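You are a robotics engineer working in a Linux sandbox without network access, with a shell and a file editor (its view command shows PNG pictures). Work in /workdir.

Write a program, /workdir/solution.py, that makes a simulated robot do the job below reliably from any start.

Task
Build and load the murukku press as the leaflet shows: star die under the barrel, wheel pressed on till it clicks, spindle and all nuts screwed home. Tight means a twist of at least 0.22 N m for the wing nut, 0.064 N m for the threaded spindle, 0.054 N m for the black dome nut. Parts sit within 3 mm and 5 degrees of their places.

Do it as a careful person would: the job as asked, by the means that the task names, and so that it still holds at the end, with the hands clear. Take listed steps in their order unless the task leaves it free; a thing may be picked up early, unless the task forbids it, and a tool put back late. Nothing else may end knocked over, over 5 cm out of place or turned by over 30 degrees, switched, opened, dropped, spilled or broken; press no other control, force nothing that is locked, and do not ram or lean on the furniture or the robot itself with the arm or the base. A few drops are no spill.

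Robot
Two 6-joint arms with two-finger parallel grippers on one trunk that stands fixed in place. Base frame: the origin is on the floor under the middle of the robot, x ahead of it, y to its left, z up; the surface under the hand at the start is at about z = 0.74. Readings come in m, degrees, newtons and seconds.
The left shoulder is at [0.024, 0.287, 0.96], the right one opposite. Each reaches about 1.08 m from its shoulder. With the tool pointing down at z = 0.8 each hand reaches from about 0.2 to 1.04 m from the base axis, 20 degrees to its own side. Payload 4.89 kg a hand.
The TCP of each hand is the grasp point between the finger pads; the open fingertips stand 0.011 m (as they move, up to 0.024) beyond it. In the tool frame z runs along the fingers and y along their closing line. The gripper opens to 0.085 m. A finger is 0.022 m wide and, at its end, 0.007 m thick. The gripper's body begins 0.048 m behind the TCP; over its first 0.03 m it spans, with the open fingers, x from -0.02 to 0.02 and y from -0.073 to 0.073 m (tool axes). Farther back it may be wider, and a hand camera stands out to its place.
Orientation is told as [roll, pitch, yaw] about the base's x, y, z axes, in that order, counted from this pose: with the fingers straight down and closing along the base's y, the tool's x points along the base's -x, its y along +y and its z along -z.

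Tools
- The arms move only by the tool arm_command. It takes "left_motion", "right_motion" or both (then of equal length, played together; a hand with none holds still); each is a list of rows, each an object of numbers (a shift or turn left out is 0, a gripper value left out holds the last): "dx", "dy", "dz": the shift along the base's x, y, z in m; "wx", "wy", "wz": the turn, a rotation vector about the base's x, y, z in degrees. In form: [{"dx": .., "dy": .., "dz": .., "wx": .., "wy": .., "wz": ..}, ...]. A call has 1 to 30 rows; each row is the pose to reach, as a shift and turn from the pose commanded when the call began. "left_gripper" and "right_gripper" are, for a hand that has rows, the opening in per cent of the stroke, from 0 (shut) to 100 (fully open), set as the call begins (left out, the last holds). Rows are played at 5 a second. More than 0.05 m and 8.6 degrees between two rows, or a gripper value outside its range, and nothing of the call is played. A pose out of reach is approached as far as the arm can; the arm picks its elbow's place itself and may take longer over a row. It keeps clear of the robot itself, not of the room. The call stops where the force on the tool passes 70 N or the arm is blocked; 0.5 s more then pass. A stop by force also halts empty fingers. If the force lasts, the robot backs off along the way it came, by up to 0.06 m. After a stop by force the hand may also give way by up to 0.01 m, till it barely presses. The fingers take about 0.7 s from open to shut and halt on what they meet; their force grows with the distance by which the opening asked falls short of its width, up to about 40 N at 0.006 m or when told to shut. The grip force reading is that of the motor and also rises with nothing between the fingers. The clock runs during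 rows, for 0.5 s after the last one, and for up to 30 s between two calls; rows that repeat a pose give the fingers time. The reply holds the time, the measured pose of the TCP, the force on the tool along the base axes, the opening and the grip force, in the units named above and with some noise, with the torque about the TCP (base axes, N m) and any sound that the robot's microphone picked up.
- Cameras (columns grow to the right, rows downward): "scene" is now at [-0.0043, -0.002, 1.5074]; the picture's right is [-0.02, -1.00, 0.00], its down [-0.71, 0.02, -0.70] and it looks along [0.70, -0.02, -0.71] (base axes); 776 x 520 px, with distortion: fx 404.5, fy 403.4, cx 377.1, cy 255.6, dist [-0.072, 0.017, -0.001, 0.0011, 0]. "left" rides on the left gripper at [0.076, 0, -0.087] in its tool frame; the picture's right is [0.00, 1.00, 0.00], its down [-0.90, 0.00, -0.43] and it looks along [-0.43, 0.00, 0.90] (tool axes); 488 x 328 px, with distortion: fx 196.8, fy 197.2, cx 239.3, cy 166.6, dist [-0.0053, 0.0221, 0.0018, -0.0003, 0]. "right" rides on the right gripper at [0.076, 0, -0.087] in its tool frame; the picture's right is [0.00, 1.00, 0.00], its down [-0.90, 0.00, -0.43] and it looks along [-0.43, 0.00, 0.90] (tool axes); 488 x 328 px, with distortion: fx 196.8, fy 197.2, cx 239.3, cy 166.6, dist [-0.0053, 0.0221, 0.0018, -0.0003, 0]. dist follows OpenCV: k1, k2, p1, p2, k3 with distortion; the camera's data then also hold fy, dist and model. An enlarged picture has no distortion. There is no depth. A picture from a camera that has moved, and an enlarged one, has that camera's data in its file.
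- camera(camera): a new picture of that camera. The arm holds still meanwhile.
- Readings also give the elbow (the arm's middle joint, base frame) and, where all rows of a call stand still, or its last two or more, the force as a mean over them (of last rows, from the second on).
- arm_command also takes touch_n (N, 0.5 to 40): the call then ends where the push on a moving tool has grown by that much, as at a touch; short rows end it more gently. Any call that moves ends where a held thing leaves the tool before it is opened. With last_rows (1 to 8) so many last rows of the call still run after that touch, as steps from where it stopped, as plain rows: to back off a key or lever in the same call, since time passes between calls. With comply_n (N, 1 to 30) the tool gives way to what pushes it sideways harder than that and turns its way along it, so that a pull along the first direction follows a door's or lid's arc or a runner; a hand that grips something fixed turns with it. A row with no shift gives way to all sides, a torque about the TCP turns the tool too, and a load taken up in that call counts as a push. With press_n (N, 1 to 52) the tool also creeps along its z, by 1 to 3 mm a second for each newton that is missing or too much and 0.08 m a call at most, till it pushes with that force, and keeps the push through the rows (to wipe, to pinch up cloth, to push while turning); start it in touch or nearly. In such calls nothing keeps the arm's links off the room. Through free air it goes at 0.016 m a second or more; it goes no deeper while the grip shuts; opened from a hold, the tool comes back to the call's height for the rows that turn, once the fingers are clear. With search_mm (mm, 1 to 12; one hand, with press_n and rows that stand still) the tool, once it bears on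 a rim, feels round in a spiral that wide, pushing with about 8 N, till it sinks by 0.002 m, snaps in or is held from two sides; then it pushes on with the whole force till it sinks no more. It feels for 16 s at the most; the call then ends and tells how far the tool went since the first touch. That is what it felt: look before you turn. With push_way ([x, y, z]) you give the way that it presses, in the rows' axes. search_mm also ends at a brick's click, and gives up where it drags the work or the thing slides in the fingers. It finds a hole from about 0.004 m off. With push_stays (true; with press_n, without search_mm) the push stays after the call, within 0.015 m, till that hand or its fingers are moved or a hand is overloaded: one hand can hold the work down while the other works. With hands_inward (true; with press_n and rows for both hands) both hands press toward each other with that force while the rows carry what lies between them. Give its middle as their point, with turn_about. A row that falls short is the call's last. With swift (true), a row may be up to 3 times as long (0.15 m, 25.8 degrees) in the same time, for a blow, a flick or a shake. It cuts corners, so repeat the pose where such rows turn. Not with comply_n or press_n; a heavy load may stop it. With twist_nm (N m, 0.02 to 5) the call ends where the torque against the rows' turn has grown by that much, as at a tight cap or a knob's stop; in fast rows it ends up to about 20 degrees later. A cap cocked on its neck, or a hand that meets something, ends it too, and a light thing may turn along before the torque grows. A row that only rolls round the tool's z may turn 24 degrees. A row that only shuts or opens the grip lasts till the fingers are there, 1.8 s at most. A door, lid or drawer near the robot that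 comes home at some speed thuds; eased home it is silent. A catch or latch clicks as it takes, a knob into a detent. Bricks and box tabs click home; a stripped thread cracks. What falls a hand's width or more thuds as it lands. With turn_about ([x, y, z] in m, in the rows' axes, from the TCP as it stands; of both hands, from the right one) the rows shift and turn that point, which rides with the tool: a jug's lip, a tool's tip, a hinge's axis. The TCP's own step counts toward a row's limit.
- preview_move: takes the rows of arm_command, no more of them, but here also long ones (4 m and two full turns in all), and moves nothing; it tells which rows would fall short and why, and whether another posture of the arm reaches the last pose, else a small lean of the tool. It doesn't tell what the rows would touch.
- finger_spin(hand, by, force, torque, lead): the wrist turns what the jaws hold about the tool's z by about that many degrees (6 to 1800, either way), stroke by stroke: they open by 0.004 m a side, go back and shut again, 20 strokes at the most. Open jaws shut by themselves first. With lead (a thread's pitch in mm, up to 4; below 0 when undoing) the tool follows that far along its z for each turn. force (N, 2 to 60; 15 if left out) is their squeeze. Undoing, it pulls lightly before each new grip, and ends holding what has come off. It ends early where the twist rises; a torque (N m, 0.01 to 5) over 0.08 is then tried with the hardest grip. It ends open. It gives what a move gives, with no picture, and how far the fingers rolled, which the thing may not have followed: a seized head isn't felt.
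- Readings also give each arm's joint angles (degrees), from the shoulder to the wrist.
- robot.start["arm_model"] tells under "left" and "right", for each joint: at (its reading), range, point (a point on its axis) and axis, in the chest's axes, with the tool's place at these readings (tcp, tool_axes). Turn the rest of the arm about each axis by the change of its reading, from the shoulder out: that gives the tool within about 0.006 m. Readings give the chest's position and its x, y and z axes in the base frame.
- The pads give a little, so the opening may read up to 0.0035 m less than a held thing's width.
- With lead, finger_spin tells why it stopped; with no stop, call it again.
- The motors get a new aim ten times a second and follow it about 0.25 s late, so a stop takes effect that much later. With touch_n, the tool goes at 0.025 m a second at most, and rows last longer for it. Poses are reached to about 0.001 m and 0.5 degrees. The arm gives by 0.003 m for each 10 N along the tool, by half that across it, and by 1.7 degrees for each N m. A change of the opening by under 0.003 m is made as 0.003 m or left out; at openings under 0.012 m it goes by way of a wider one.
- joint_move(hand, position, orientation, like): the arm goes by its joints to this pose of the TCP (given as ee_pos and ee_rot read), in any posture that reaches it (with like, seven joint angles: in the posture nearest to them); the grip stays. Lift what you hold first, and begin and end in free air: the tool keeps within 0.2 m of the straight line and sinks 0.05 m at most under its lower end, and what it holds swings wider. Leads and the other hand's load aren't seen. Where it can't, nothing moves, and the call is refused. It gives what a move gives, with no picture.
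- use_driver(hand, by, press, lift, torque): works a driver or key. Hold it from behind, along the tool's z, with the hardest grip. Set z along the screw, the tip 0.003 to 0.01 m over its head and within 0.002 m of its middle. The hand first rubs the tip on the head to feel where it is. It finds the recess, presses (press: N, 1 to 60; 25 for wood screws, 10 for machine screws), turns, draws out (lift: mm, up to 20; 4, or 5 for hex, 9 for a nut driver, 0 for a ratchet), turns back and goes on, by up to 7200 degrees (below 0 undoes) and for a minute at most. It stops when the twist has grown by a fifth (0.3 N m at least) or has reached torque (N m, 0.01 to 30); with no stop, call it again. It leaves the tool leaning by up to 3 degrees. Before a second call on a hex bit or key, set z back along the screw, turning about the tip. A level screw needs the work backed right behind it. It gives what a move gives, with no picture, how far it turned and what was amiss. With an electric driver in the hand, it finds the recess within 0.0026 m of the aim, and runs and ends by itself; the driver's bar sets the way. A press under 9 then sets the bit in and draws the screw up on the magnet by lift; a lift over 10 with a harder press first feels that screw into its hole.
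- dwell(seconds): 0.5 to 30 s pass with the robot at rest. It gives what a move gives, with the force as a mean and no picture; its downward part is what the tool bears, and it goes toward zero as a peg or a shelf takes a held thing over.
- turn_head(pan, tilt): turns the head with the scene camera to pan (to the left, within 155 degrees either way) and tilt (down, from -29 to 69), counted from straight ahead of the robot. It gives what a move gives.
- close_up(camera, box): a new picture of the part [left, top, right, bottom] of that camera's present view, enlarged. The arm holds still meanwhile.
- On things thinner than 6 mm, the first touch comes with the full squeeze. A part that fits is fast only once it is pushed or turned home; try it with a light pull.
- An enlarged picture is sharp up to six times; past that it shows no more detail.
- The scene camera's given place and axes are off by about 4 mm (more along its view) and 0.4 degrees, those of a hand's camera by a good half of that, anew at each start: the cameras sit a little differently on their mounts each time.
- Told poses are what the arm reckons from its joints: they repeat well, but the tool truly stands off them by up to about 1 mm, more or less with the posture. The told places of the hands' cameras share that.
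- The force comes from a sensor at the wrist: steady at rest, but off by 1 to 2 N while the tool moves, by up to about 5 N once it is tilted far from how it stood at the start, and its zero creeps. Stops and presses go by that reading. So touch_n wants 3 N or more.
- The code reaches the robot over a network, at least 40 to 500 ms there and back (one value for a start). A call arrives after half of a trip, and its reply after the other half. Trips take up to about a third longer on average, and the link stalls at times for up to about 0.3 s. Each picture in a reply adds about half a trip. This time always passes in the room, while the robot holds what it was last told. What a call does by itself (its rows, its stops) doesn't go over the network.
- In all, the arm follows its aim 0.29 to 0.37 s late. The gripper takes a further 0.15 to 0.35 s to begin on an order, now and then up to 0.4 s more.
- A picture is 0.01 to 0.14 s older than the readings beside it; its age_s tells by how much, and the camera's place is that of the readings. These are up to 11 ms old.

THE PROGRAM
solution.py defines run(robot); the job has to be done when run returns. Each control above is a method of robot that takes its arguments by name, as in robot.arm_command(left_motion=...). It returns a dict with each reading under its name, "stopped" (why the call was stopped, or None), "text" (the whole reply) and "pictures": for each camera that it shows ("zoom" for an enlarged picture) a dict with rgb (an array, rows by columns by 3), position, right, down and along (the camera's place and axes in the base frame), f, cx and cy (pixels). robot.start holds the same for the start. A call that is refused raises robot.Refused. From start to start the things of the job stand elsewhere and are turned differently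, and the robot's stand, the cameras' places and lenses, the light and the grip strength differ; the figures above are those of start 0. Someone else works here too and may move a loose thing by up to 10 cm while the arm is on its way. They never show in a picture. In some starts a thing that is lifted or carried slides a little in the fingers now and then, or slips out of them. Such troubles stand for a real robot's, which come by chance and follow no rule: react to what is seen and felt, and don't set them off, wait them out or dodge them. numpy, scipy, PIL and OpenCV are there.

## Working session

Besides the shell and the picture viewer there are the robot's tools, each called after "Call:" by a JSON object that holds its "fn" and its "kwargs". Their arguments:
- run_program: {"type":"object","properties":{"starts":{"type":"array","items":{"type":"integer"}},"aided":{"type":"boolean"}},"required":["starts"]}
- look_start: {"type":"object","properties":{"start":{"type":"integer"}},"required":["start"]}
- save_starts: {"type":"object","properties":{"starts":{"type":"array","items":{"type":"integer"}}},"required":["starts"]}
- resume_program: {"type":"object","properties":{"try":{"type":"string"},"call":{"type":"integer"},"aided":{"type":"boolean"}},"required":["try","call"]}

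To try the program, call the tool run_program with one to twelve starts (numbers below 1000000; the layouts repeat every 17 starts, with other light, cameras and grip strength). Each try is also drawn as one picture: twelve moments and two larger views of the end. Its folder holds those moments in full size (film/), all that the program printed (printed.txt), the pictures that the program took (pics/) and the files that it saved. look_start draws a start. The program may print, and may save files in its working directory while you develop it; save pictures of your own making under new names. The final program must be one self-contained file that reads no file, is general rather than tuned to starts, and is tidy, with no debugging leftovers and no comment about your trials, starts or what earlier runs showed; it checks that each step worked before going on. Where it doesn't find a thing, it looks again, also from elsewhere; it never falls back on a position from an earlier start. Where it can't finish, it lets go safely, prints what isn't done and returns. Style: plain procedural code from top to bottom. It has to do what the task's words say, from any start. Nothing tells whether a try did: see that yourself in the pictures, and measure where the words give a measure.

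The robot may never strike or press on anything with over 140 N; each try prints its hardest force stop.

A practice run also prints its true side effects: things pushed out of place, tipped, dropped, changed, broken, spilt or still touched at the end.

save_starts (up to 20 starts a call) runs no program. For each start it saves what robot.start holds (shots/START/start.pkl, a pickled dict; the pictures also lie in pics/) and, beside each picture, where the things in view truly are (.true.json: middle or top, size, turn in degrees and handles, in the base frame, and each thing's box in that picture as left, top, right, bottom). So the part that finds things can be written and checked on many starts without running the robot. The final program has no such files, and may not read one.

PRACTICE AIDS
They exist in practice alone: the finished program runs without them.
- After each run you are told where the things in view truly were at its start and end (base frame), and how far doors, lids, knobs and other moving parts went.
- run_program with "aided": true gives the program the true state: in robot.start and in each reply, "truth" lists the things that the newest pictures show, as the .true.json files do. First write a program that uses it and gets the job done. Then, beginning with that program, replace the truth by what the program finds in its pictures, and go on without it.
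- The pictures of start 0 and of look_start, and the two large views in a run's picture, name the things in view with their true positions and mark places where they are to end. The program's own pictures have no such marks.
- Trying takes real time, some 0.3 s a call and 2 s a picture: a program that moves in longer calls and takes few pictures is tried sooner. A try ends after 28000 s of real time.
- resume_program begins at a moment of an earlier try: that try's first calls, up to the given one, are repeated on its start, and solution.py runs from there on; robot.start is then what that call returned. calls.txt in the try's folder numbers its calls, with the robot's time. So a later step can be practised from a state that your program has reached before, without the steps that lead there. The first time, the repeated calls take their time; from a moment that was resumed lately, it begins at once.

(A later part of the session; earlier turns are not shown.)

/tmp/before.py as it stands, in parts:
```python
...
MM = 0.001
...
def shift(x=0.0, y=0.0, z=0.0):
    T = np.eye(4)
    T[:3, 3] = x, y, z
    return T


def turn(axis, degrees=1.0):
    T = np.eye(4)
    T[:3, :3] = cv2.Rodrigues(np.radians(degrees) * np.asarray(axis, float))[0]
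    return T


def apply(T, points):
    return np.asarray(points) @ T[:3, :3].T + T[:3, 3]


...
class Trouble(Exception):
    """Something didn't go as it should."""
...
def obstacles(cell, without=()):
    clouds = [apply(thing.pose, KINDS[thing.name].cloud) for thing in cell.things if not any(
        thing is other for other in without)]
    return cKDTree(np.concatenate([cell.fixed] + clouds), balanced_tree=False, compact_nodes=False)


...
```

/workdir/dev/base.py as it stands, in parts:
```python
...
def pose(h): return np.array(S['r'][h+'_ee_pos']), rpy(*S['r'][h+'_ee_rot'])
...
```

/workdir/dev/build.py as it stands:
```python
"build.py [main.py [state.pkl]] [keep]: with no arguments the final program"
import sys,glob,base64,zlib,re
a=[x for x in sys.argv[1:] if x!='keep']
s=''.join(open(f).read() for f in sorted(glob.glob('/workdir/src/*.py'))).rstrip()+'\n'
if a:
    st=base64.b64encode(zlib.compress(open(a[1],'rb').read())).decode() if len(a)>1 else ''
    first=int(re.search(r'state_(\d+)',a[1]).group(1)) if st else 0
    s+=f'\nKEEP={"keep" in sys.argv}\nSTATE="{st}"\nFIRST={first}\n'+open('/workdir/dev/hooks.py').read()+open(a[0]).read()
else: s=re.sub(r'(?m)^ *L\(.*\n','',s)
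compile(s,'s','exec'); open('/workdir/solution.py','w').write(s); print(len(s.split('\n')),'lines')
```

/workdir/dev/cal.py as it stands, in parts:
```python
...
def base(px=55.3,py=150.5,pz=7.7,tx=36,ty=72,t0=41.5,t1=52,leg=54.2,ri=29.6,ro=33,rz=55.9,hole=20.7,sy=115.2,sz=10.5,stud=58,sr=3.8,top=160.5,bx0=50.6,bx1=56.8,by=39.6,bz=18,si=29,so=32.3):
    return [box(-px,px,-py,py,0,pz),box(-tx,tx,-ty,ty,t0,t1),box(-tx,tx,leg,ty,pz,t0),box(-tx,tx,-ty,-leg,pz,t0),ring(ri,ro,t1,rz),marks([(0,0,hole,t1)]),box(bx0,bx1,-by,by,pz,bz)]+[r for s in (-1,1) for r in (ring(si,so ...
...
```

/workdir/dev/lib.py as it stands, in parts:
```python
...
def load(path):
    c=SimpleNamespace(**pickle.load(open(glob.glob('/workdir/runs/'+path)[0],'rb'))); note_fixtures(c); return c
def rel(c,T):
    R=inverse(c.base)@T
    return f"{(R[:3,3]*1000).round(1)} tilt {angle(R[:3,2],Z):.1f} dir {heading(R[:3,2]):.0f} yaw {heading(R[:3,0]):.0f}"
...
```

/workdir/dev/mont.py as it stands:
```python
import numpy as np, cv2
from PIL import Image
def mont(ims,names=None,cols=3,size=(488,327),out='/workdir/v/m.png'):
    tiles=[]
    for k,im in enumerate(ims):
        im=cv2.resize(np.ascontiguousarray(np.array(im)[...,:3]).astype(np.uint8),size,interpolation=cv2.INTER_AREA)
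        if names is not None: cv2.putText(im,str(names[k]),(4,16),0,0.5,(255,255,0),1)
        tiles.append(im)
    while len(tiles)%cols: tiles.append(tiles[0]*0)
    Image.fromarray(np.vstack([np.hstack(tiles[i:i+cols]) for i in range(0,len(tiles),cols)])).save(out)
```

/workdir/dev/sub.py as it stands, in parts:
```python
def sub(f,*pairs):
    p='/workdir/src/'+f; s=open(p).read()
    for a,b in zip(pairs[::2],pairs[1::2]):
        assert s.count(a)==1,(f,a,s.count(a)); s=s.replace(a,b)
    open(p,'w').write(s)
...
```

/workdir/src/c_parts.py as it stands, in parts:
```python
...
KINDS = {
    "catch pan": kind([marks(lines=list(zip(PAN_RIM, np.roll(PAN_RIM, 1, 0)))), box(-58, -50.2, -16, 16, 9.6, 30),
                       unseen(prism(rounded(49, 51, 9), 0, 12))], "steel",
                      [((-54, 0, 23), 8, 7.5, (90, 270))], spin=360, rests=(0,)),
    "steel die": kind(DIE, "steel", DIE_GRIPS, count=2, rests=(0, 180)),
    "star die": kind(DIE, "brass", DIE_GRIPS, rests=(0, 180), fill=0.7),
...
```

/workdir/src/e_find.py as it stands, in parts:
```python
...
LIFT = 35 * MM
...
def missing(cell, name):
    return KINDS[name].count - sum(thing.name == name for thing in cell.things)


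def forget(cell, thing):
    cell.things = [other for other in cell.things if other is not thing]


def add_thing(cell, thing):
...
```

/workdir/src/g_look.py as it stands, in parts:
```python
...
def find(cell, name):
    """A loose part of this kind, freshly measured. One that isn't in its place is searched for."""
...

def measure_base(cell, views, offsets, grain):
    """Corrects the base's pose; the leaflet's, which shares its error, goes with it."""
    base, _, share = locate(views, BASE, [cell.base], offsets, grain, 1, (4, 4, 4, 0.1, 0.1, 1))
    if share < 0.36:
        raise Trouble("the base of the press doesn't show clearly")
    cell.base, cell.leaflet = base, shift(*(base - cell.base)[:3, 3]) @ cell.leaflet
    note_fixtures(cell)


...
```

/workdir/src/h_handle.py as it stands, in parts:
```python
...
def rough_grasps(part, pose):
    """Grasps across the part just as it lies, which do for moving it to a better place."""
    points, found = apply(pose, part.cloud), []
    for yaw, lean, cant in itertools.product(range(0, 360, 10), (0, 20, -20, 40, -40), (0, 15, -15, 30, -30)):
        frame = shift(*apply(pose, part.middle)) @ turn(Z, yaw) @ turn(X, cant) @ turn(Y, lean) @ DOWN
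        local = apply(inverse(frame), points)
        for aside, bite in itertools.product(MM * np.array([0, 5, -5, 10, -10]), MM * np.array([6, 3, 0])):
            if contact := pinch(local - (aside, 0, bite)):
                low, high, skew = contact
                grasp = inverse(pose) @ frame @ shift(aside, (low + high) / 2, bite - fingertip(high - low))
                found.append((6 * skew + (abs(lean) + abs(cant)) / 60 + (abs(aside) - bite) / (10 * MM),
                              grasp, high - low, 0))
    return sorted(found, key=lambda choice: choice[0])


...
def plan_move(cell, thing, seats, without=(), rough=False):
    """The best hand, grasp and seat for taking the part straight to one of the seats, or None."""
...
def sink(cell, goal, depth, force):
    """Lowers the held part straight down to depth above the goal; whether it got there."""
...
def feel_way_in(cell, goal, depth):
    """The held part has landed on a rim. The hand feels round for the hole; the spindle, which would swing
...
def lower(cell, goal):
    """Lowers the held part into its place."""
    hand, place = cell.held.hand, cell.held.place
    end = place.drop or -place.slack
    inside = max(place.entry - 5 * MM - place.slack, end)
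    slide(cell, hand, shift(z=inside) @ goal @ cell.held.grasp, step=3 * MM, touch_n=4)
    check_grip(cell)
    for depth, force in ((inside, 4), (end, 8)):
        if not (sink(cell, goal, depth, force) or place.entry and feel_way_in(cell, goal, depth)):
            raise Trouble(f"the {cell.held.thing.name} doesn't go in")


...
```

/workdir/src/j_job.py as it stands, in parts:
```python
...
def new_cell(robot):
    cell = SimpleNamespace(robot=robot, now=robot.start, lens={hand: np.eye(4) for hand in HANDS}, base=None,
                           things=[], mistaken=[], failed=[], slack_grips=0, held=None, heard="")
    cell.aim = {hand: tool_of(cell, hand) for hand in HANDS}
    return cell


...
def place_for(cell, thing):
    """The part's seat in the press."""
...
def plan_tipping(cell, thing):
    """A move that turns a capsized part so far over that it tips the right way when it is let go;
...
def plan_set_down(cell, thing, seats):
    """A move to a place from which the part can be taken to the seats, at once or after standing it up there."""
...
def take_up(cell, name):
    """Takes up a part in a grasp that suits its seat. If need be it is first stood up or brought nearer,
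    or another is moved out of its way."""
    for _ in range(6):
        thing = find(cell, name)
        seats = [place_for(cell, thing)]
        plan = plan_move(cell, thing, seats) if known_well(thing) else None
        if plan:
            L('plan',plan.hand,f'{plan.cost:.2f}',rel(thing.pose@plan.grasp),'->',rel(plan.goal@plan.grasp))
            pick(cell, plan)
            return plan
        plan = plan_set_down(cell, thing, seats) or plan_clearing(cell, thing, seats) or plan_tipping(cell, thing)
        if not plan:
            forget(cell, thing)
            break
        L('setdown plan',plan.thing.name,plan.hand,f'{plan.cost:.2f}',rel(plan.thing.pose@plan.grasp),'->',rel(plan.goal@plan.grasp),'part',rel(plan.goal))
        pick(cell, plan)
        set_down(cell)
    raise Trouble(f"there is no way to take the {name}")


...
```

```bash
cd /workdir && cat dev/sub.py && python3 - <<'E'
exec(open('/workdir/dev/sub.py').read())
sub('e_find.py','''    cell.things = [other for other in cell.things if other is not thing]
''','''    cell.things = [other for other in cell.things if other is not thing]
    cell.astray.add(thing.name)
''')
sub('g_look.py','''def measure_base(cell''','''def find_strays(cell, sought):
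    """Other parts that have gone from their places may now be in the way of the one that is sought."""
    for name in sorted(cell.astray - {sought}):
        if missing(cell, name):
            with suppress(DeadEnd):
                find(cell, name)
    cell.astray.clear()


def measure_base(cell''')
sub('j_job.py','''        thing = find(cell, name)
        seats =''','''        find_strays(cell, name)
        thing = find(cell, name)
        seats =''',
'''things=[], mistaken=[], failed=[], slack_grips=0, held=None, heard="")''','''things=[], astray=set(), mistaken=[], failed=[], slack_grips=0, held=None, heard="")''')
sub('h_handle.py','''    """Lowers the held part into its place."""
    hand, place = cell.held.hand, cell.held.place
''','''    """Lowers the held part into its place. A sleeve that is stopped halfway down is beside its stud."""
    hand, place, name = cell.held.hand, cell.held.place, cell.held.thing.name
''','''    for depth, force in ((inside, 4), (end, 8)):
        if not (sink(cell, goal, depth, force) or place.entry and feel_way_in(cell, goal, depth)):
            raise Trouble(f"the {cell.held.thing.name} doesn't go in")
''','''    for depth, force, on_rim in ((inside, 4, True), (end, 8, name != "sleeve")):
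        if not (sink(cell, goal, depth, force) or place.entry and on_rim and feel_way_in(cell, goal, depth)):
            raise Trouble(f"the {name} doesn't go in")
''')
E
cat dev/lib.py; ls runs/043_start32/state_* | head -30; cat dev/plan.py | head -40
```

```text
def sub(f,*pairs):
    p='/workdir/src/'+f; s=open(p).read()
    for a,b in zip(pairs[::2],pairs[1::2]):
        assert s.count(a)==1,(f,a,s.count(a)); s=s.replace(a,b)
    open(p,'w').write(s)
def swap(f,start,end,new):
    "replace from the text start up to (not including) the text end; end None = end of file"
    p='/workdir/src/'+f; s=open(p).read(); i=s.index(start); j=len(s) if end is None else s.index(end,i+1)
    open(p,'w').write(s[:i]+new+s[j:])
import sys,glob,pickle,json,time
sys.path.insert(0,'/workdir/dev')
from mont import mont
for _f in sorted(glob.glob('/workdir/src/*.py')): exec(compile(open(_f).read(),_f,'exec'))
np.set_printoptions(precision=4,suppress=True,linewidth=170)
def draw(view,shape,pose,img=None,col=(0,255,0),spacing=5,k=1):
    if img is None:
        img=view['rgb'].copy()
        if k!=1: img=cv2.resize(img,None,fx=k,fy=k,interpolation=cv2.INTER_CUBIC)
    _,px,_=outline_in(view,shape,pose,spacing)
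    for u,v in (px+0.5)*k-0.5: cv2.circle(img,(int(round(u*8)),int(round(v*8))),6,col,-1,cv2.LINE_AA,3)
    return img
def rect(view,T,x0,x1,y0,y1,res=0.1,grid=5):
    xs=np.arange(x0,x1,res); ys=np.arange(y1,y0,-res)
    P=np.stack(np.broadcast_arrays(xs[None,:],ys[:,None],0*xs[None,:]),-1)*MM
    im=sample(view['rgb'],project(view,apply(T,P))).copy()
    ov=im.copy()
    for x in range(int(np.ceil(x0/grid))*grid,int(x1),grid):
        u=int((x-x0)/res); cv2.line(ov,(u,0),(u,im.shape[0]),(0,255,255),1); cv2.putText(im,str(x),(u+1,im.shape[0]-3),0,0.35,(255,255,0),1); cv2.putText(ov,str(x),(u+1,im.shape[0]-3),0,0.35,(255,255,0),1)
    for y in range(int(np.ceil(y0/grid))*grid,int(y1),grid):
        v=int((y1-y)/res); cv2.line(ov,(0,v),(im.shape[1],v),(0,255,255),1); cv2.putText(im,str(y),(1,v-2),0,0.35,(255,255,0),1); cv2.putText(ov,str(y),(1,v-2),0,0.35,(255,255,0),1)
    return cv2.addWeighted(im,0.7,ov,0.3,0)
from scipy.spatial import cKDTree
def measure(fn,p0,items,free=None,reaches=(5,4,3,2,2,2),spread=[2,2,2,2,2,5],damp=1.0):
    "items: list of [views,pose]; joint fit of dims and poses"
    p=dict(p0); free=free or list(p)
    for reach in reaches:
        S=fn(**p); V=[fn(**dict(p,**{k:p[k]+0.02})) for k in free]; n=len(free)
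        A=np.eye(n)*damp; b=np.zeros(n); keep=[]
        for it in items:
            Ap=np.diag(np.r_[np.zeros(n),1/np.array(spread,float)**2]); bp=np.zeros(n+6)
            for v in it[0]:
                pts,px,nr=outline_in(v,S,it[1],4)
                if len(pts)<8: continue
                miss,clear=nearest_edges(v,px,nr,reach); J=[]
                for s in V:
                    q,qx,_=outline_in(v,s,it[1],4); dd,i=cKDTree(q).query(pts); j=np.sum((qx[i]-px)*nr,1)/0.02
                    j[dd>0.06*MM]=0; J.append(j)
                for e in np.eye(6): J.append(np.sum((project(v,apply(it[1]@nudge(0.01*e),pts))-px)*nr,1)/0.01)
                J=np.array(J).T; w=clear/(1+(miss/(0.5*reach))**2)**2/reach**2
                Ap+=J.T@(J*w[:,None]); bp+=J.T@(w*miss)
            D=np.linalg.inv(Ap[n:,n:]); A+=Ap[:n,:n]-Ap[:n,n:]@D@Ap[n:,:n]; b+=bp[:n]-Ap[:n,n:]@D@bp[n:]; keep.append((D,Ap,bp))
        x=np.linalg.solve(A,b)
        for k,dx in zip(free,x): p[k]+=dx
        for it,(D,Ap,bp) in zip(items,keep): it[1]=it[1]@nudge(D@(bp[n:]-Ap[n:,:n]@x))
    print({k:round(float(v),2) for k,v in p.items()}); return p
DATA={0:'006_start0',**{s:f'007_start{s}' for s in (1,2,3,4,5,7,8,10)}}
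def data(s): return pickle.load(open(f'/workdir/runs/{DATA[s]}/data.pkl','rb'))
def L(*a): print(*a)
def load(path):
    c=SimpleNamespace(**pickle.load(open(glob.glob('/workdir/runs/'+path)[0],'rb'))); note_fixtures(c); return c
def rel(c,T):
    R=inverse(c.base)@T
    return f"{(R[:3,3]*1000).round(1)} tilt {angle(R[:3,2],Z):.1f} dir {heading(R[:3,2]):.0f} yaw {heading(R[:3,0]):.0f}"
TN={'catch pan':'catch pan','brass star die':'star die','spare steel die':'steel die','brass barrel':'barrel','dough log':'dough','piston':'piston','green bridge bar':'bridge','pillar sleeve':'sleeve','thick washer':'washer','wing nut':'wing nut','threaded spindle':'spindle','red hand wheel':'wheel','black dome nut':'dome nut'}
def truths(run):
    out=[]
    for n,T in pickle.load(open(f'/workdir/runs/{run}/truth.pkl','rb')).items():
        for t in (T['things'] if isinstance(T,dict) else T):
            if t['name'] in TN and not any(np.linalg.norm(np.array(t['centre'])-o[1])<0.004 for o in out): out.append((TN[t['name']],np.array(t['centre']),t))
    return out
def rec(run): return pickle.load(open(f'/workdir/runs/{run}/rec.pkl','rb'))
def reviews(vs): return [make_view({'rgb':v['rgb'],'f':v['f'],'cx':v['centre'][0],'cy':v['centre'][1],'position':v['eye'][:3,3],'right':v['eye'][:3,0],'down':v['eye'][:3,1],'along':v['eye'][:3,2]},blocks=v['blocks']) for v in vs]
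NEW=(6,9,11,12,13,14,15,16)
def dset(s):
    d=pickle.load(open(f'/workdir/dev/set/{s}.pkl','rb')); c=SimpleNamespace(base=d['base'],leaflet=d['leaflet'],things=[],mistaken=[],failed=[],held=None); note_fixtures(c); return c,d
runs/043_start32/state_0040_ready.pkl
runs/043_start32/state_0064_catchpan.pkl
runs/043_start32/state_0084_steeldie.pkl
runs/043_start32/state_0122_steeldie.pkl
runs/043_start32/state_0144_stardie.pkl
runs/043_start32/state_0164_barrel.pkl
runs/043_start32/state_0194_dough.pkl
runs/043_start32/state_0215_piston.pkl
runs/043_start32/state_0238_sleeve.pkl
runs/043_start32/state_0260_sleeve.pkl
runs/043_start32/state_0282_bridge.pkl
runs/043_start32/state_0305_washer.pkl
runs/043_start32/state_0327_washer.pkl
runs/043_start32/state_0401_wingnut.pkl
runs/043_start32/state_0481_wingnut.pkl
runs/043_start32/state_0541_spindle.pkl
runs/043_start32/state_0564_wheel.pkl
runs/043_start32/state_0608_domenut.pkl
"offline planning check: plan.py [starts]"
exec(open('/workdir/dev/lib.py').read())
from multiprocessing import Pool
from unittest import mock
cv2.setNumThreads(1)
def rel(T): return ''
def L(*a): pass
def one(s):
    global find,pick,put,set_down,inspect,follow,tool_of
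    c,d=dset(s); c.things=pickle.load(open(f'/workdir/dev/set/{s}_seen.pkl','rb')); out=[]; t0=time.time()
    for t in c.things:
        vars(t).update(placed=False,lift=LIFT); p=settled(c,KINDS[t.name],t.pose); t.level=p is not None; t.pose=t.pose if p is None else p
        if t.name=='dome nut' and s==9: t.pose=moved_to(c.base,apply(c.base,[0.117,-0.273,-0.012]))
    c.aim=dict(PARKED); c.now={'left_width':STROKE,'right_width':STROKE}
    tool_of=lambda cell,hand: cell.aim[hand]
    def follow(cell,hand,poses,width=None,**k):
        cell.aim[hand]=poses[-1]
        if width is not None: cell.now[hand+'_width']=width
    def find(cell,name): return next(t for t in cell.things if t.name==name and not t.fitted)
    inspect=lambda *a: True
    def pick(cell,plan):
        tool=plan.thing.pose@plan.grasp; travel(cell,plan.hand,tool@shift(z=-BACK_OFF),plan.opening)
        cell.held=plan; cell.aim[plan.hand]=shift(z=plan.thing.lift)@tool; cell.now[plan.hand+'_width']=plan.width
    def set_down(cell): put(cell)
    def put(cell,final=False):
        plan=cell.held; th=plan.place.thread
        if th: plan.goal=plan.goal@turn(Z,free_turn(plan,1))
        travel(cell,plan.hand,shift(*plan.place.way_in[0])@plan.goal@plan.grasp)
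        tilt=lambda T: f'{angle(T[:3,2],-Z):.0f}'
        txt=f"{'' if final else '>'}{plan.thing.name[:5]}:{plan.hand[0]}{plan.cost:.1f}/{tilt(plan.thing.pose@plan.grasp)}-{tilt(plan.goal@plan.grasp)}"
        note_place(plan); plan.thing.level=True
        if th:
            txt+=f' sp{free_turn(plan,-1)}'; plan.thing.lift=0
            if not th.winged:
                p=plan_move(cell,plan.thing,[seat(plan.goal,[0],way_in=[(0,0,0)],thread=th,back_off=SHORT_BACK_OFF)])
                if p: p.goal=p.goal@turn(Z,free_turn(p,1))
                txt+=f' anew {p.hand[0]}{angle(p.grasp[:3,2],-Z):.0f} sp{free_turn(p,-1)}' if p else ' NOANEW'
            plan.thing.pose=shift(z=-th.length)@plan.goal
        if not final or plan.cost>1.6 or th and (not th.winged or free_turn(plan,-1)<300) or plan.thing.name=='wheel': out.append(txt)
        cell.held=None; cell.aim[plan.hand]=plan.goal@plan.grasp@shift(z=-plan.place.back_off)
```

```bash
cd /workdir && cat > dev/x7.py <<'E'
exec(open('/workdir/dev/lib.py').read())
def L(*a): pass
c=load('043_start32/state_0238_sleeve.pkl'); c.astray=set(); c.failed=[]
print([(t.name,t.fitted) for t in c.things])
t=next(t for t in c.things if t.name=='sleeve' and not t.fitted)
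for y,yaw in ((-46,25),(-46,-25),(-43,0),(-46,10)):
    part=KINDS['sleeve']; t.pose=c.base@shift(-0.002,y*MM,0.060)@turn(Z,yaw)@turn(Y,90)@shift(*-part.middle); t.level=False; t.placed=False; t.lift=LIFT
    t0=time.time(); seats=[place_for(c,t)]
    print(y,yaw,'gap',obstacles(c,[t]).query(apply(t.pose,part.cloud)[apply(inverse(c.base)@t.pose,part.cloud)[:,2]>0.056])[0].min())
    for f in (lambda:plan_move(c,t,seats),lambda:plan_set_down(c,t,seats),lambda:plan_tipping(c,t)):
        p=f(); print('   ',p and (p.hand,round(p.cost,2),rel(c,t.pose@p.grasp),rel(c,p.goal)),round(time.time()-t0,1))
E
python3 dev/x7.py
```

```text
[('catch pan', True), ('steel die', True), ('sleeve', True), ('sleeve', False), ('bridge', False), ('washer', False), ('washer', False), ('spindle', False), ('wheel', False), ('steel die', True), ('star die', True), ('barrel', True), ('piston', True), ('dough', True), ('wing nut', False), ('wing nut', False), ('dome nut', False)]
-46 25 gap 0.0008289687345625717
    None 0.2
    None 37.0
    None 63.3
-46 -25 gap 0.0008583094513679692
    None 0.1
    None 32.4
    None 58.9
-43 0 gap 0.0029987065963746557
    None 0.1
    None 41.7
    None 75.9
-46 10 gap 0.0010979173126308482
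    None 0.1
    None 41.4
    None 74.4
```

```bash
cd /workdir && cp -r src dev/src_059a && python3 - <<'E'
exec(open('/workdir/dev/sub.py').read())
sub('h_handle.py','''    points, found = apply(pose, part.cloud), []
''','''    points, found = apply(pose, part.cloud), []
    asides = MM * np.array([0, 5, -5, 10, -10] + [32, -32] * (part is KINDS["sleeve"]))
''','''itertools.product(MM * np.array([0, 5, -5, 10, -10]), MM * np.array([6, 3, 0]))''','''itertools.product(asides, MM * np.array([6, 3, 0]))''')
E
time python3 dev/x7.py
```

```text
[('catch pan', True), ('steel die', True), ('sleeve', True), ('sleeve', False), ('bridge', False), ('washer', False), ('washer', False), ('spindle', False), ('wheel', False), ('steel die', True), ('star die', True), ('barrel', True), ('piston', True), ('dough', True), ('wing nut', False), ('wing nut', False), ('dome nut', False)]
-46 25 gap 0.0008289687345625717
    None 0.2
    None 39.0
    None 69.6
-46 -25 gap 0.0008583094513679692
    None 0.1
    None 39.2
    None 70.3
-43 0 gap 0.0029987065963746557
    None 0.2
    None 86.5
    ('left', np.float64(6.65), '[-34.1 -49.5  84.3] tilt 164.9 dir 90 yaw -0', '[-180.5  288.2    4.1] tilt 30.1 dir -60 yaw -77') 98.8
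-46 10 gap 0.0010979173126308482
    None 0.1
    None 69.6
    ('left', np.float64(4.88), '[-33.5 -51.6  79.1] tilt 179.9 dir 56 yaw 10', '[-180.5  273.2    4.1] tilt 30.1 dir -60 yaw -60') 81.1
real	5m20.450s
user	5m19.024s
sys	0m0.332s
```

```bash
cd /workdir && python3 dev/build.py && python3 -m pyflakes solution.py 2>/dev/null; python3 -c "
import ast;s=open('solution.py').read();ast.parse(s);print(len(s.splitlines()),max(map(len,s.splitlines())))"; grep -n "L(\|traceback\|pickle\|open(" solution.py | head; cp solution.py dev/final_059.py; rm -rf dev/src_059a; cp -r src dev/src_059; head -30 solution.py
```

```text
2076 lines
2075 125
"""Builds and loads the murukku press in the leaflet's order.

Parts are found by their colour and measured by fitting their shapes to the edges in the hand cameras' pictures.
Each one is gripped, brought to its seat, lowered by touch and then checked by sight, sound or twist.
Poses are 4 x 4 matrices in the base frame (m); `cell` holds the robot and all that is known of the table."""

import itertools
from contextlib import suppress
from types import SimpleNamespace

import cv2
import numpy as np
from numpy.linalg import inv as inverse
from scipy.spatial import ConvexHull, cKDTree
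from scipy.spatial.transform import Rotation

# ---------------------------------------------------------------- frames

MM = 0.001
X, Y, Z = np.eye(3)
HANDS = ("left", "right")
DOWN = np.diag([-1.0, 1.0, -1.0, 1.0])
MIRROR = np.diag([1.0, -1.0, 1.0, 1.0])


def shift(x=0.0, y=0.0, z=0.0):
    T = np.eye(4)
    T[:3, 3] = x, y, z
    return T
```

Call:
{"fn": "run_program", "kwargs": {"starts": [86,96,100,87,71,73,74,75,77,84]}}

```text
start 86: the program ran to its end; ended at 1960 s after 820 calls; force stops 0; side effects: murukku dough broken; picture: runs/059_start86/film.png
truly, at the start (base frame, m): catch pan middle [0.688, 0.488, 0.766], turned -94.0 degrees; brass star die middle [0.653, 0.02, 0.758], turned -73.0 degrees; spare steel die middle [0.749, 0.275, 0.758], turned 8.0 degrees; spare steel die middle [0.719, -0.393, 0.754], turned 90.0 degrees; brass barrel middle [0.927, 0.534, 0.764], turned 173.0 degrees; dough log middle [0.758, 0.112, 0.77], turned -177.0 degrees; piston middle [0.666, 0.195, 0.77], turned 13.0 degrees; green bridge bar middle [0.815, 0.345, 0.773], turned -90.0 degrees; pillar sleeve middle [0.915, -0.16, 0.794], turned -90.0 degrees; thick washer middle [0.835, -0.16, 0.763], turned -90.0 degrees; pillar sleeve middle [0.915, -0.215, 0.794], turned -90.0 degrees; thick washer middle [0.835, -0.215, 0.763], turned -90.0 degrees; wing nut middle [0.904, -0.26, 0.76], turned -22.0 degrees; wing nut middle [0.687, -0.138, 0.76], turned -161.0 degrees; threaded spindle middle [0.82, -0.27, 0.763], turned -38.0 degrees; red hand wheel middle [0.829, -0.388, 0.759], turned 167.0 degrees
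truly, at the end (base frame, m): catch pan middle [0.851, 0.05, 0.775], turned -90.0 degrees; brass star die middle [0.854, 0.05, 0.81], turned -72.0 degrees; spare steel die middle [0.855, 0.165, 0.766], turned 89.0 degrees; spare steel die middle [0.854, -0.066, 0.766], turned 114.0 degrees; brass barrel middle [0.855, 0.05, 0.838], turned -149.0 degrees; dough log middle [0.853, 0.052, 0.825], turned -146.0 degrees; piston middle [0.855, 0.05, 0.861], turned 16.0 degrees; green bridge bar middle [0.855, 0.05, 0.899], turned -90.0 degrees; pillar sleeve middle [0.855, 0.108, 0.846], turned -94.0 degrees; thick washer middle [0.855, 0.108, 0.901], turned -85.0 degrees; pillar sleeve middle [0.855, -0.008, 0.846], turned -87.0 degrees; thick washer middle [0.854, -0.008, 0.901], turned -89.0 degrees; wing nut middle [0.855, -0.008, 0.912], turned 153.0 degrees; wing nut middle [0.855, 0.108, 0.912], turned -63.0 degrees; threaded spindle middle [0.855, 0.05, 0.928], turned -114.0 degrees; red hand wheel middle [0.855, 0.05, 0.961], turned -90.0 degrees
Trouble: the grip on the dough is too slack.
Trouble: the catch pan has slid in the fingers.
Trouble: the grip on the dough is too slack.
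Trouble: the grip on the dough is too slack.
Trouble: the dough has slid in the fingers.
Trouble: the fingers don't hold the wing nut.
Trouble: the dome nut has slid in the fingers.
The press is built and loaded.

start 96: the program ran to its end; ended at 1478 s after 617 calls; force stops 0; side effects: none; picture: runs/059_start96/film.png
truly, at the start (base frame, m): catch pan middle [0.521, 0.413, 0.767], turned 159.0 degrees; brass star die middle [0.53, 0.3, 0.758], turned -90.0 degrees; spare steel die middle [0.508, -0.017, 0.758], turned 155.0 degrees; spare steel die middle [0.568, -0.108, 0.758], turned -97.0 degrees; brass barrel middle [0.658, 0.472, 0.783], turned 54.0 degrees; dough log middle [0.719, 0.359, 0.77], turned 95.0 degrees; piston middle [0.531, 0.133, 0.77], turned 145.0 degrees; green bridge bar middle [0.665, 0.345, 0.773], turned -90.0 degrees; pillar sleeve middle [0.765, -0.16, 0.794], turned -90.0 degrees; thick washer middle [0.685, -0.16, 0.763], turned -90.0 degrees; pillar sleeve middle [0.765, -0.215, 0.794], turned -90.0 degrees; thick washer middle [0.685, -0.215, 0.763], turned -90.0 degrees; wing nut middle [0.734, -0.229, 0.76], turned 82.0 degrees; wing nut middle [0.519, -0.252, 0.76], turned 22.0 degrees; threaded spindle middle [0.814, -0.253, 0.76], turned 11.0 degrees; red hand wheel middle [0.635, -0.358, 0.761], turned -107.0 degrees
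truly, at the end (base frame, m): catch pan middle [0.702, 0.051, 0.775], turned -90.0 degrees; brass star die middle [0.706, 0.05, 0.81], turned -90.0 degrees; spare steel die middle [0.705, 0.167, 0.766], turned 91.0 degrees; spare steel die middle [0.706, -0.066, 0.766], turned -100.0 degrees; brass barrel middle [0.706, 0.05, 0.838], turned 54.0 degrees; dough log middle [0.707, 0.051, 0.825], turned 94.0 degrees; piston middle [0.706, 0.051, 0.861], turned 143.0 degrees; green bridge bar middle [0.706, 0.051, 0.899], turned -90.0 degrees; pillar sleeve middle [0.706, 0.108, 0.846], turned -88.0 degrees; thick washer middle [0.705, 0.109, 0.901], turned -93.0 degrees; pillar sleeve middle [0.706, -0.007, 0.846], turned -87.0 degrees; wing nut middle [0.706, 0.108, 0.912], turned 166.0 degrees; wing nut middle [0.705, -0.008, 0.912], turned 108.0 degrees; threaded spindle middle [0.706, 0.051, 0.928], turned -49.0 degrees; red hand wheel middle [0.706, 0.051, 0.961], turned -105.0 degrees; black dome nut middle [0.706, 0.051, 0.979], turned 79.0 degrees
The press is built and loaded.

start 100: the program ran to its end; ended at 1528 s after 688 calls; force stops 0; side effects: none; picture: runs/059_start100/film.png
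truly, at the start (base frame, m): catch pan middle [0.538, 0.505, 0.767], turned -1.0 degrees; brass star die middle [0.504, 0.31, 0.758], turned -32.0 degrees; spare steel die middle [0.516, 0.207, 0.758], turned 85.0 degrees; spare steel die middle [0.586, 0.042, 0.758], turned 102.0 degrees; brass barrel middle [0.583, 0.399, 0.783], turned -130.0 degrees; dough log middle [0.804, 0.241, 0.77], turned -93.0 degrees; piston middle [0.749, 0.418, 0.77], turned 112.0 degrees; green bridge bar middle [0.665, 0.395, 0.773], turned -90.0 degrees; pillar sleeve middle [0.765, -0.11, 0.794], turned -90.0 degrees; thick washer middle [0.685, -0.11, 0.763], turned -90.0 degrees; pillar sleeve middle [0.765, -0.165, 0.794], turned -90.0 degrees; thick washer middle [0.685, -0.165, 0.763], turned -90.0 degrees; wing nut middle [0.717, -0.223, 0.76], turned 29.0 degrees; wing nut middle [0.495, -0.112, 0.76], turned 32.0 degrees; threaded spindle middle [0.814, 0.041, 0.76], turned 0.0 degrees; red hand wheel middle [0.609, -0.197, 0.761], turned -4.0 degrees
truly, at the end (base frame, m): catch pan middle [0.702, 0.1, 0.775], turned -90.0 degrees; brass star die middle [0.705, 0.1, 0.81], turned -33.0 degrees; spare steel die middle [0.705, 0.216, 0.766], turned 90.0 degrees; spare steel die middle [0.704, -0.016, 0.766], turned 99.0 degrees; brass barrel middle [0.705, 0.101, 0.838], turned -130.0 degrees; dough log middle [0.706, 0.1, 0.825], turned -91.0 degrees; piston middle [0.705, 0.101, 0.861], turned 113.0 degrees; green bridge bar middle [0.705, 0.099, 0.899], turned -91.0 degrees; pillar sleeve middle [0.706, 0.157, 0.846], turned -88.0 degrees; thick washer middle [0.705, 0.157, 0.901], turned -76.0 degrees; pillar sleeve middle [0.705, 0.042, 0.846], turned -88.0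 degrees; thick washer middle [0.705, 0.041, 0.901], turned -74.0 degrees; wing nut middle [0.705, 0.158, 0.912], turned -54.0 degrees; wing nut middle [0.705, 0.042, 0.912], turned 142.0 degrees; threaded spindle middle [0.705, 0.099, 0.928], turned -42.0 degrees; red hand wheel middle [0.705, 0.099, 0.961], turned 0.0 degrees
Trouble: the catch pan has slid in the fingers.
Trouble: the grip on the dough is too slack.
Trouble: the grip on the dough is too slack.
Trouble: the arm was stopped on its way (stopped in row 8 (right hand): the held thing left the tool; the commanded pose is now the measured one).
The press is built and loaded.

start 87: the program ran to its end; ended at 1845 s after 747 calls; force stops 0; side effects: none; picture: runs/059_start87/film.png
truly, at the start (base frame, m): catch pan middle [0.578, 0.239, 0.767], turned 36.0 degrees; brass star die middle [0.64, -0.073, 0.758], turned -142.0 degrees; spare steel die middle [0.559, 0.082, 0.758], turned -38.0 degrees; spare steel die middle [0.608, -0.294, 0.758], turned 113.0 degrees; brass barrel middle [0.684, 0.365, 0.783], turned -107.0 degrees; dough log middle [0.773, 0.414, 0.759], turned 178.0 degrees; piston middle [0.884, -0.042, 0.764], turned 160.0 degrees; green bridge bar middle [0.715, 0.245, 0.773], turned -90.0 degrees; pillar sleeve middle [0.815, -0.26, 0.794], turned -90.0 degrees; thick washer middle [0.735, -0.26, 0.763], turned -90.0 degrees; pillar sleeve middle [0.815, -0.315, 0.794], turned -90.0 degrees; thick washer middle [0.735, -0.315, 0.763], turned -90.0 degrees; wing nut middle [0.556, -0.223, 0.76], turned 56.0 degrees; wing nut middle [0.864, -0.294, 0.76], turned 152.0 degrees; threaded spindle middle [0.775, -0.3, 0.763], turned -90.0 degrees;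 red hand wheel middle [0.715, -0.474, 0.761], turned -159.0 degrees
truly, at the end (base frame, m): catch pan middle [0.751, -0.05, 0.775], turned -90.0 degrees; brass star die middle [0.755, -0.05, 0.81], turned -143.0 degrees; spare steel die middle [0.755, 0.065, 0.766], turned -90.0 degrees; spare steel die middle [0.755, -0.166, 0.766], turned 108.0 degrees; brass barrel middle [0.756, -0.05, 0.838], turned -108.0 degrees; dough log middle [0.758, -0.051, 0.825], turned -86.0 degrees; piston middle [0.756, -0.05, 0.861], turned 160.0 degrees; green bridge bar middle [0.755, -0.051, 0.899], turned -90.0 degrees; pillar sleeve middle [0.755, 0.007, 0.846], turned -87.0 degrees; thick washer middle [0.755, 0.007, 0.901], turned -77.0 degrees; pillar sleeve middle [0.755, -0.108, 0.846], turned -87.0 degrees; thick washer middle [0.754, -0.108, 0.901], turned -100.0 degrees; wing nut middle [0.755, 0.008, 0.912], turned -24.0 degrees; wing nut middle [0.755, -0.108, 0.912], turned -33.0 degrees; threaded spindle middle [0.755, -0.051, 0.928], turned -106.0 degrees; red hand wheel middle [0.755, -0.051, 0.961], turned -153.0 degrees
Trouble: the dough isn't where it was.
Trouble: the washer isn't seen to sit right.
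Trouble: the washer isn't seen to sit right.
Trouble: the arm was stopped on its way (stopped in row 15 (right hand): the held thing left the tool; the commanded pose is now the measured one).
Trouble: the fingers don't hold the wheel.
The press is built and loaded.

start 71: the program ran to its end; ended at 1019 s after 455 calls; force stops 0; side effects: none; picture: runs/059_start71/film.png
truly, at the start (base frame, m): catch pan middle [0.588, 0.35, 0.767], turned 178.0 degrees; brass star die middle [0.549, 0.2, 0.758], turned 57.0 degrees; spare steel die middle [0.595, 0.036, 0.758], turned -178.0 degrees; spare steel die middle [0.639, -0.097, 0.758], turned -49.0 degrees; brass barrel middle [0.805, 0.37, 0.783], turned -90.0 degrees; dough log middle [0.778, 0.473, 0.759], turned 4.0 degrees; piston middle [0.809, 0.288, 0.77], turned -165.0 degrees; green bridge bar middle [0.715, 0.295, 0.773], turned -90.0 degrees; pillar sleeve middle [0.815, -0.21, 0.794], turned -90.0 degrees; thick washer middle [0.735, -0.21, 0.763], turned -90.0 degrees; pillar sleeve middle [0.815, -0.265, 0.794], turned -90.0 degrees; thick washer middle [0.735, -0.265, 0.763], turned -90.0 degrees; wing nut middle [0.85, -0.262, 0.76], turned 125.0 degrees; wing nut middle [0.776, -0.442, 0.749], turned -68.0 degrees; threaded spindle middle [0.715, -0.337, 0.763], turned -50.0 degrees; red hand wheel middle [0.65, -0.435, 0.76], turned 7.0 degrees
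truly, at the end (base frame, m): catch pan middle [0.752, -0.001, 0.775], turned -90.0 degrees; brass star die middle [0.754, 0.0, 0.81], turned 57.0 degrees; spare steel die middle [0.755, 0.116, 0.766], turned -90.0 degrees; spare steel die middle [0.755, -0.116, 0.766], turned -47.0 degrees; brass barrel middle [0.755, 0.0, 0.838], turned -90.0 degrees; dough log middle [0.756, 0.001, 0.825], turned -79.0 degrees; piston middle [0.755, 0.0, 0.861], turned -165.0 degrees; green bridge bar middle [0.755, -0.001, 0.899], turned -90.0 degrees; pillar sleeve middle [0.755, 0.058, 0.846], turned -87.0 degrees; thick washer middle [0.755, 0.057, 0.901], turned -72.0 degrees; pillar sleeve middle [0.755, -0.058, 0.846], turned -87.0 degrees; thick washer middle [0.764, -0.112, 0.764], turned 36.0 degrees; wing nut middle [0.85, -0.262, 0.76], turned 125.0 degrees; wing nut middle [0.776, -0.442, 0.749], turned -67.0 degrees; threaded spindle middle [0.718, -0.344, 0.764], turned -41.0 degrees; red hand wheel middle [0.65, -0.435, 0.76], turned 7.0 degrees
Trouble: the steel die isn't where it was.
Trouble: the washer isn't seen to sit right.
Trouble: the washer isn't seen to sit right.
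Trouble: there is no way to take the washer.
Trouble: the washer isn't where it was.
Trouble: the fingers don't hold the washer.
Trouble: the washer isn't where it was.
Trouble: the washer isn't where it was.
Stopped because the washer isn't where it was. Not fitted: washer, wing nut, wing nut, spindle, wheel, dome nut.

start 73: the program ran to its end; ended at 1518 s after 644 calls; force stops 0; side effects: none; picture: runs/059_start73/film.png
truly, at the start (base frame, m): catch pan middle [0.655, 0.491, 0.765], turned 71.0 degrees; brass star die middle [0.579, 0.323, 0.758], turned 16.0 degrees; spare steel die middle [0.642, 0.012, 0.758], turned -2.0 degrees; spare steel die middle [0.596, -0.337, 0.758], turned 138.0 degrees; brass barrel middle [0.884, 0.254, 0.783], turned -109.0 degrees; dough log middle [0.657, 0.205, 0.77], turned 130.0 degrees; piston middle [0.864, 0.339, 0.77], turned -120.0 degrees; green bridge bar middle [0.765, 0.345, 0.773], turned -90.0 degrees; pillar sleeve middle [0.865, -0.16, 0.794], turned -90.0 degrees; thick washer middle [0.785, -0.16, 0.763], turned -90.0 degrees; pillar sleeve middle [0.865, -0.215, 0.794], turned -90.0 degrees; thick washer middle [0.785, -0.215, 0.763], turned -90.0 degrees; wing nut middle [0.904, -0.224, 0.76], turned -113.0 degrees; wing nut middle [0.566, -0.257, 0.75], turned 140.0 degrees; threaded spindle middle [0.895, -0.103, 0.763], turned -87.0 degrees; red hand wheel middle [0.717, -0.322, 0.761], turned 29.0 degrees
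truly, at the end (base frame, m): catch pan middle [0.802, 0.053, 0.775], turned -90.0 degrees; brass star die middle [0.805, 0.051, 0.81], turned 16.0 degrees; spare steel die middle [0.806, 0.167, 0.766], turned 90.0 degrees; spare steel die middle [0.806, -0.065, 0.766], turned 139.0 degrees; brass barrel middle [0.805, 0.051, 0.838], turned -109.0 degrees; dough log middle [0.805, 0.052, 0.825], turned 134.0 degrees; piston middle [0.805, 0.051, 0.861], turned -119.0 degrees; green bridge bar middle [0.805, 0.051, 0.899], turned -90.0 degrees; pillar sleeve middle [0.806, 0.109, 0.846], turned -88.0 degrees; thick washer middle [0.806, 0.109, 0.901], turned -87.0 degrees; pillar sleeve middle [0.806, -0.007, 0.846], turned -88.0 degrees; thick washer middle [0.805, -0.007, 0.901], turned -92.0 degrees; wing nut middle [0.805, 0.109, 0.912], turned -60.0 degrees; wing nut middle [0.805, -0.007, 0.912], turned -36.0 degrees; threaded spindle middle [0.805, 0.051, 0.928], turned -93.0 degrees; red hand wheel middle [0.805, 0.051, 0.961], turned 30.0 degrees
Trouble: the fingers don't hold the wing nut.
The press is built and loaded.

start 74: the program ran to its end; ended at 878 s after 401 calls; force stops 0; side effects: none; picture: runs/059_start74/film.png
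truly, at the start (base frame, m): catch pan middle [0.714, 0.34, 0.767], turned 113.0 degrees; brass star die middle [0.946, 0.16, 0.758], turned 89.0 degrees; spare steel die middle [0.651, -0.05, 0.758], turned -137.0 degrees; spare steel die middle [0.706, -0.478, 0.758], turned -96.0 degrees; brass barrel middle [0.938, 0.376, 0.783], turned 34.0 degrees; dough log middle [0.877, 0.259, 0.77], turned 89.0 degrees; piston middle [0.873, 0.152, 0.77], turned -7.0 degrees; green bridge bar middle [0.815, 0.245, 0.773], turned -90.0 degrees; pillar sleeve middle [0.915, -0.26, 0.794], turned -90.0 degrees; thick washer middle [0.835, -0.26, 0.763], turned -90.0 degrees; pillar sleeve middle [0.915, -0.315, 0.794], turned -90.0 degrees; thick washer middle [0.835, -0.315, 0.763], turned -90.0 degrees; wing nut middle [0.749, -0.006, 0.76], turned -43.0 degrees; wing nut middle [0.69, -0.17, 0.76], turned 172.0 degrees; threaded spindle middle [0.949, -0.459, 0.763], turned 101.0 degrees; red hand wheel middle [0.694, -0.36, 0.761], turned -100.0 degrees
truly, at the end (base frame, m): catch pan middle [0.851, -0.05, 0.775], turned -89.0 degrees; brass star die middle [0.855, -0.049, 0.81], turned 58.0 degrees; spare steel die middle [0.855, 0.066, 0.766], turned -90.0 degrees; spare steel die middle [0.855, -0.167, 0.766], turned -93.0 degrees; brass barrel middle [0.855, -0.049, 0.838], turned 35.0 degrees; dough log middle [0.855, -0.048, 0.825], turned 98.0 degrees; piston middle [0.855, -0.049, 0.861], turned -7.0 degrees; green bridge bar middle [0.855, -0.05, 0.899], turned -90.0 degrees; pillar sleeve middle [0.856, 0.008, 0.846], turned -87.0 degrees; thick washer middle [0.855, 0.008, 0.901], turned -94.0 degrees; pillar sleeve middle [0.856, -0.108, 0.846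], turned -92.0 degrees; thick washer middle [0.835, -0.315, 0.763], turned -90.0 degrees; wing nut middle [0.731, -0.064, 0.76], turned -18.0 degrees; wing nut middle [0.69, -0.17, 0.76], turned 172.0 degrees; threaded spindle middle [0.949, -0.459, 0.763], turned 101.0 degrees; red hand wheel middle [0.694, -0.36, 0.761], turned -100.0 degrees
Trouble: the arm was stopped on its way (stopped in row 6 (left hand): the held thing left the tool; the commanded pose is now the measured one).
Trouble: the washer isn't seen to sit right.
Trouble: the fingers don't hold the washer.
Trouble: the fingers don't hold the washer.
Trouble: the fingers don't hold the washer.
Trouble: the fingers don't hold the washer.
Trouble: the fingers don't hold the washer.
Trouble: the fingers don't hold the washer.
Stopped because the fingers don't hold the washer. Not fitted: washer, washer, wing nut, wing nut, spindle, wheel, dome nut.

start 75: the program ran to its end; ended at 1540 s after 620 calls; force stops 0; side effects: none; picture: runs/059_start75/film.png
truly, at the start (base frame, m): catch pan middle [0.699, 0.433, 0.767], turned 127.0 degrees; brass star die middle [0.701, 0.023, 0.758], turned -141.0 degrees; spare steel die middle [0.677, 0.24, 0.758], turned -105.0 degrees; spare steel die middle [0.885, -0.437, 0.756], turned -6.0 degrees; brass barrel middle [0.92, 0.401, 0.783], turned -153.0 degrees; dough log middle [0.842, 0.428, 0.77], turned 172.0 degrees; piston middle [0.915, 0.294, 0.77], turned 48.0 degrees; green bridge bar middle [0.815, 0.295, 0.773], turned -90.0 degrees; pillar sleeve middle [0.915, -0.21, 0.794], turned -90.0 degrees; thick washer middle [0.835, -0.21, 0.763], turned -90.0 degrees; pillar sleeve middle [0.915, -0.265, 0.794],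 turned -90.0 degrees; thick washer middle [0.835, -0.265, 0.763], turned -90.0 degrees; wing nut middle [0.733, -0.046, 0.76], turned -177.0 degrees; wing nut middle [0.641, -0.229, 0.76], turned -23.0 degrees; threaded spindle middle [0.979, -0.407, 0.756], turned 16.0 degrees; red hand wheel middle [0.681, -0.441, 0.758], turned 63.0 degrees
truly, at the end (base frame, m): catch pan middle [0.851, 0.001, 0.775], turned -90.0 degrees; brass star die middle [0.855, 0.0, 0.81], turned -142.0 degrees; spare steel die middle [0.854, 0.117, 0.766], turned -90.0 degrees; spare steel die middle [0.854, -0.115, 0.766], turned 4.0 degrees; brass barrel middle [0.855, 0.0, 0.838], turned -153.0 degrees; piston middle [0.856, 0.001, 0.861], turned 48.0 degrees; green bridge bar middle [0.854, 0.0, 0.899], turned -90.0 degrees; pillar sleeve middle [0.855, 0.059, 0.846], turned -94.0 degrees; thick washer middle [0.855, 0.058, 0.901], turned -93.0 degrees; pillar sleeve middle [0.855, -0.058, 0.846], turned -93.0 degrees; thick washer middle [0.854, -0.058, 0.901], turned -96.0 degrees; wing nut middle [0.854, 0.059, 0.912], turned -58.0 degrees; wing nut middle [0.854, -0.057, 0.912], turned 148.0 degrees; threaded spindle middle [0.854, 0.0, 0.928], turned -102.0 degrees; red hand wheel middle [0.854, 0.0, 0.961], turned 135.0 degrees; black dome nut middle [0.854, 0.0, 0.979], turned -50.0 degrees
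The press is built and loaded.

start 77: the program ran to its end; ended at 1560 s after 659 calls; force stops 0; side effects: none; picture: runs/059_start77/film.png
truly, at the start (base frame, m): catch pan middle [0.54, 0.452, 0.767], turned 117.0 degrees; brass star die middle [0.583, 0.068, 0.758], turned -136.0 degrees; spare steel die middle [0.482, 0.044, 0.758], turned 32.0 degrees; spare steel die middle [0.524, -0.386, 0.756], turned 26.0 degrees; brass barrel middle [0.541, 0.308, 0.783], turned 136.0 degrees; dough log middle [0.792, 0.355, 0.77], turned -108.0 degrees; piston middle [0.711, 0.496, 0.765], turned 15.0 degrees; green bridge bar middle [0.665, 0.345, 0.773], turned -90.0 degrees; pillar sleeve middle [0.765, -0.16, 0.794], turned -90.0 degrees; thick washer middle [0.685, -0.16, 0.763], turned -90.0 degrees; pillar sleeve middle [0.765, -0.215, 0.794], turned -90.0 degrees; thick washer middle [0.685, -0.215, 0.763], turned -90.0 degrees; wing nut middle [0.795, -0.005, 0.76], turned -178.0 degrees; wing nut middle [0.701, -0.31, 0.76], turned 121.0 degrees; threaded spindle middle [0.784, -0.281, 0.763], turned -22.0 degrees; red hand wheel middle [0.49, -0.135, 0.761], turned 144.0 degrees
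truly, at the end (base frame, m): catch pan middle [0.702, 0.05, 0.775], turned -90.0 degrees; brass star die middle [0.706, 0.05, 0.81], turned -142.0 degrees; spare steel die middle [0.706, 0.165, 0.766], turned 89.0 degrees; spare steel die middle [0.706, -0.066, 0.766], turned 50.0 degrees; brass barrel middle [0.706, 0.051, 0.838], turned 137.0 degrees; dough log middle [0.706, 0.05, 0.825], turned -110.0 degrees; piston middle [0.706, 0.051, 0.861], turned 3.0 degrees; green bridge bar middle [0.706, 0.05, 0.899], turned -90.0 degrees; pillar sleeve middle [0.706, 0.108, 0.846], turned -87.0 degrees; thick washer middle [0.705, 0.108, 0.901], turned -91.0 degrees; pillar sleeve middle [0.706, -0.008, 0.846], turned -87.0 degrees; thick washer middle [0.705, -0.008, 0.901], turned -93.0 degrees; wing nut middle [0.706, -0.008, 0.912], turned -31.0 degrees; wing nut middle [0.706, 0.108, 0.912], turned 162.0 degrees; threaded spindle middle [0.706, 0.05, 0.928], turned -19.0 degrees; red hand wheel middle [0.706, 0.05, 0.961], turned 150.0 degrees
Trouble: the bridge has slid in the fingers.
Trouble: the fingers don't hold the wing nut.
The press is built and loaded.

start 84: the program ran to its end; ended at 794 s after 342 calls; force stops 0; side effects: murukku dough broken; picture: runs/059_start84/film.png
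truly, at the start (base frame, m): catch pan middle [0.652, 0.391, 0.767], turned -174.0 degrees; brass star die middle [0.699, 0.031, 0.758], turned -85.0 degrees; spare steel die middle [0.674, 0.199, 0.758], turned 71.0 degrees; spare steel die middle [0.972, -0.391, 0.756], turned 66.0 degrees; brass barrel middle [0.903, 0.291, 0.783], turned -60.0 degrees; dough log middle [0.904, 0.429, 0.77], turned 171.0 degrees; piston middle [0.822, 0.418, 0.77], turned 58.0 degrees; green bridge bar middle [0.815, 0.295, 0.773], turned -90.0 degrees; pillar sleeve middle [0.915, -0.21, 0.794], turned -90.0 degrees; thick washer middle [0.835, -0.21, 0.763], turned -90.0 degrees; pillar sleeve middle [0.915, -0.265, 0.794], turned -90.0 degrees; thick washer middle [0.835, -0.265, 0.763], turned -90.0 degrees; wing nut middle [0.961, -0.05, 0.76], turned -172.0 degrees; wing nut middle [0.638, -0.268, 0.76], turned -89.0 degrees; threaded spindle middle [0.717, -0.423, 0.758], turned -1.0 degrees; red hand wheel middle [0.734, -0.283, 0.761], turned -33.0 degrees
truly, at the end (base frame, m): catch pan middle [0.851, -0.001, 0.775], turned -91.0 degrees; brass star die middle [0.855, 0.0, 0.81], turned -86.0 degrees; spare steel die middle [0.855, 0.116, 0.766], turned 91.0 degrees; spare steel die middle [0.856, -0.116, 0.766], turned 88.0 degrees; brass barrel middle [0.855, 0.0, 0.838], turned -60.0 degrees; dough log middle [0.856, -0.003, 0.825], turned 86.0 degrees; piston middle [0.822, 0.418, 0.77], turned 58.0 degrees; green bridge bar middle [0.815, 0.295, 0.773], turned -90.0 degrees; pillar sleeve middle [0.915, -0.21, 0.794], turned -90.0 degrees; thick washer middle [0.835, -0.21, 0.763], turned -90.0 degrees; pillar sleeve middle [0.915, -0.265, 0.794], turned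 -90.0 degrees; thick washer middle [0.835, -0.265, 0.763], turned -90.0 degrees; wing nut middle [0.961, -0.05, 0.76], turned -172.0 degrees; wing nut middle [0.638, -0.268, 0.76], turned -89.0 degrees; threaded spindle middle [0.717, -0.423, 0.758], turned -1.0 degrees; red hand wheel middle [0.734, -0.283, 0.761], turned -33.0 degrees
Trouble: the arm was stopped on its way (stopped in row 5 (left hand): the held thing left the tool; the commanded pose is now the measured one).
Trouble: the grip on the dough is too slack.
Trouble: the grip on the dough is too slack.
Trouble: the grip on the dough is too slack.
Trouble: the dough isn't seen to sit right.
Trouble: the dough isn't to be found.
Stopped because the dough isn't to be found. Not fitted: dough, piston, sleeve, sleeve, bridge, washer, washer, wing nut, wing nut, spindle, wheel, dome nut.
```

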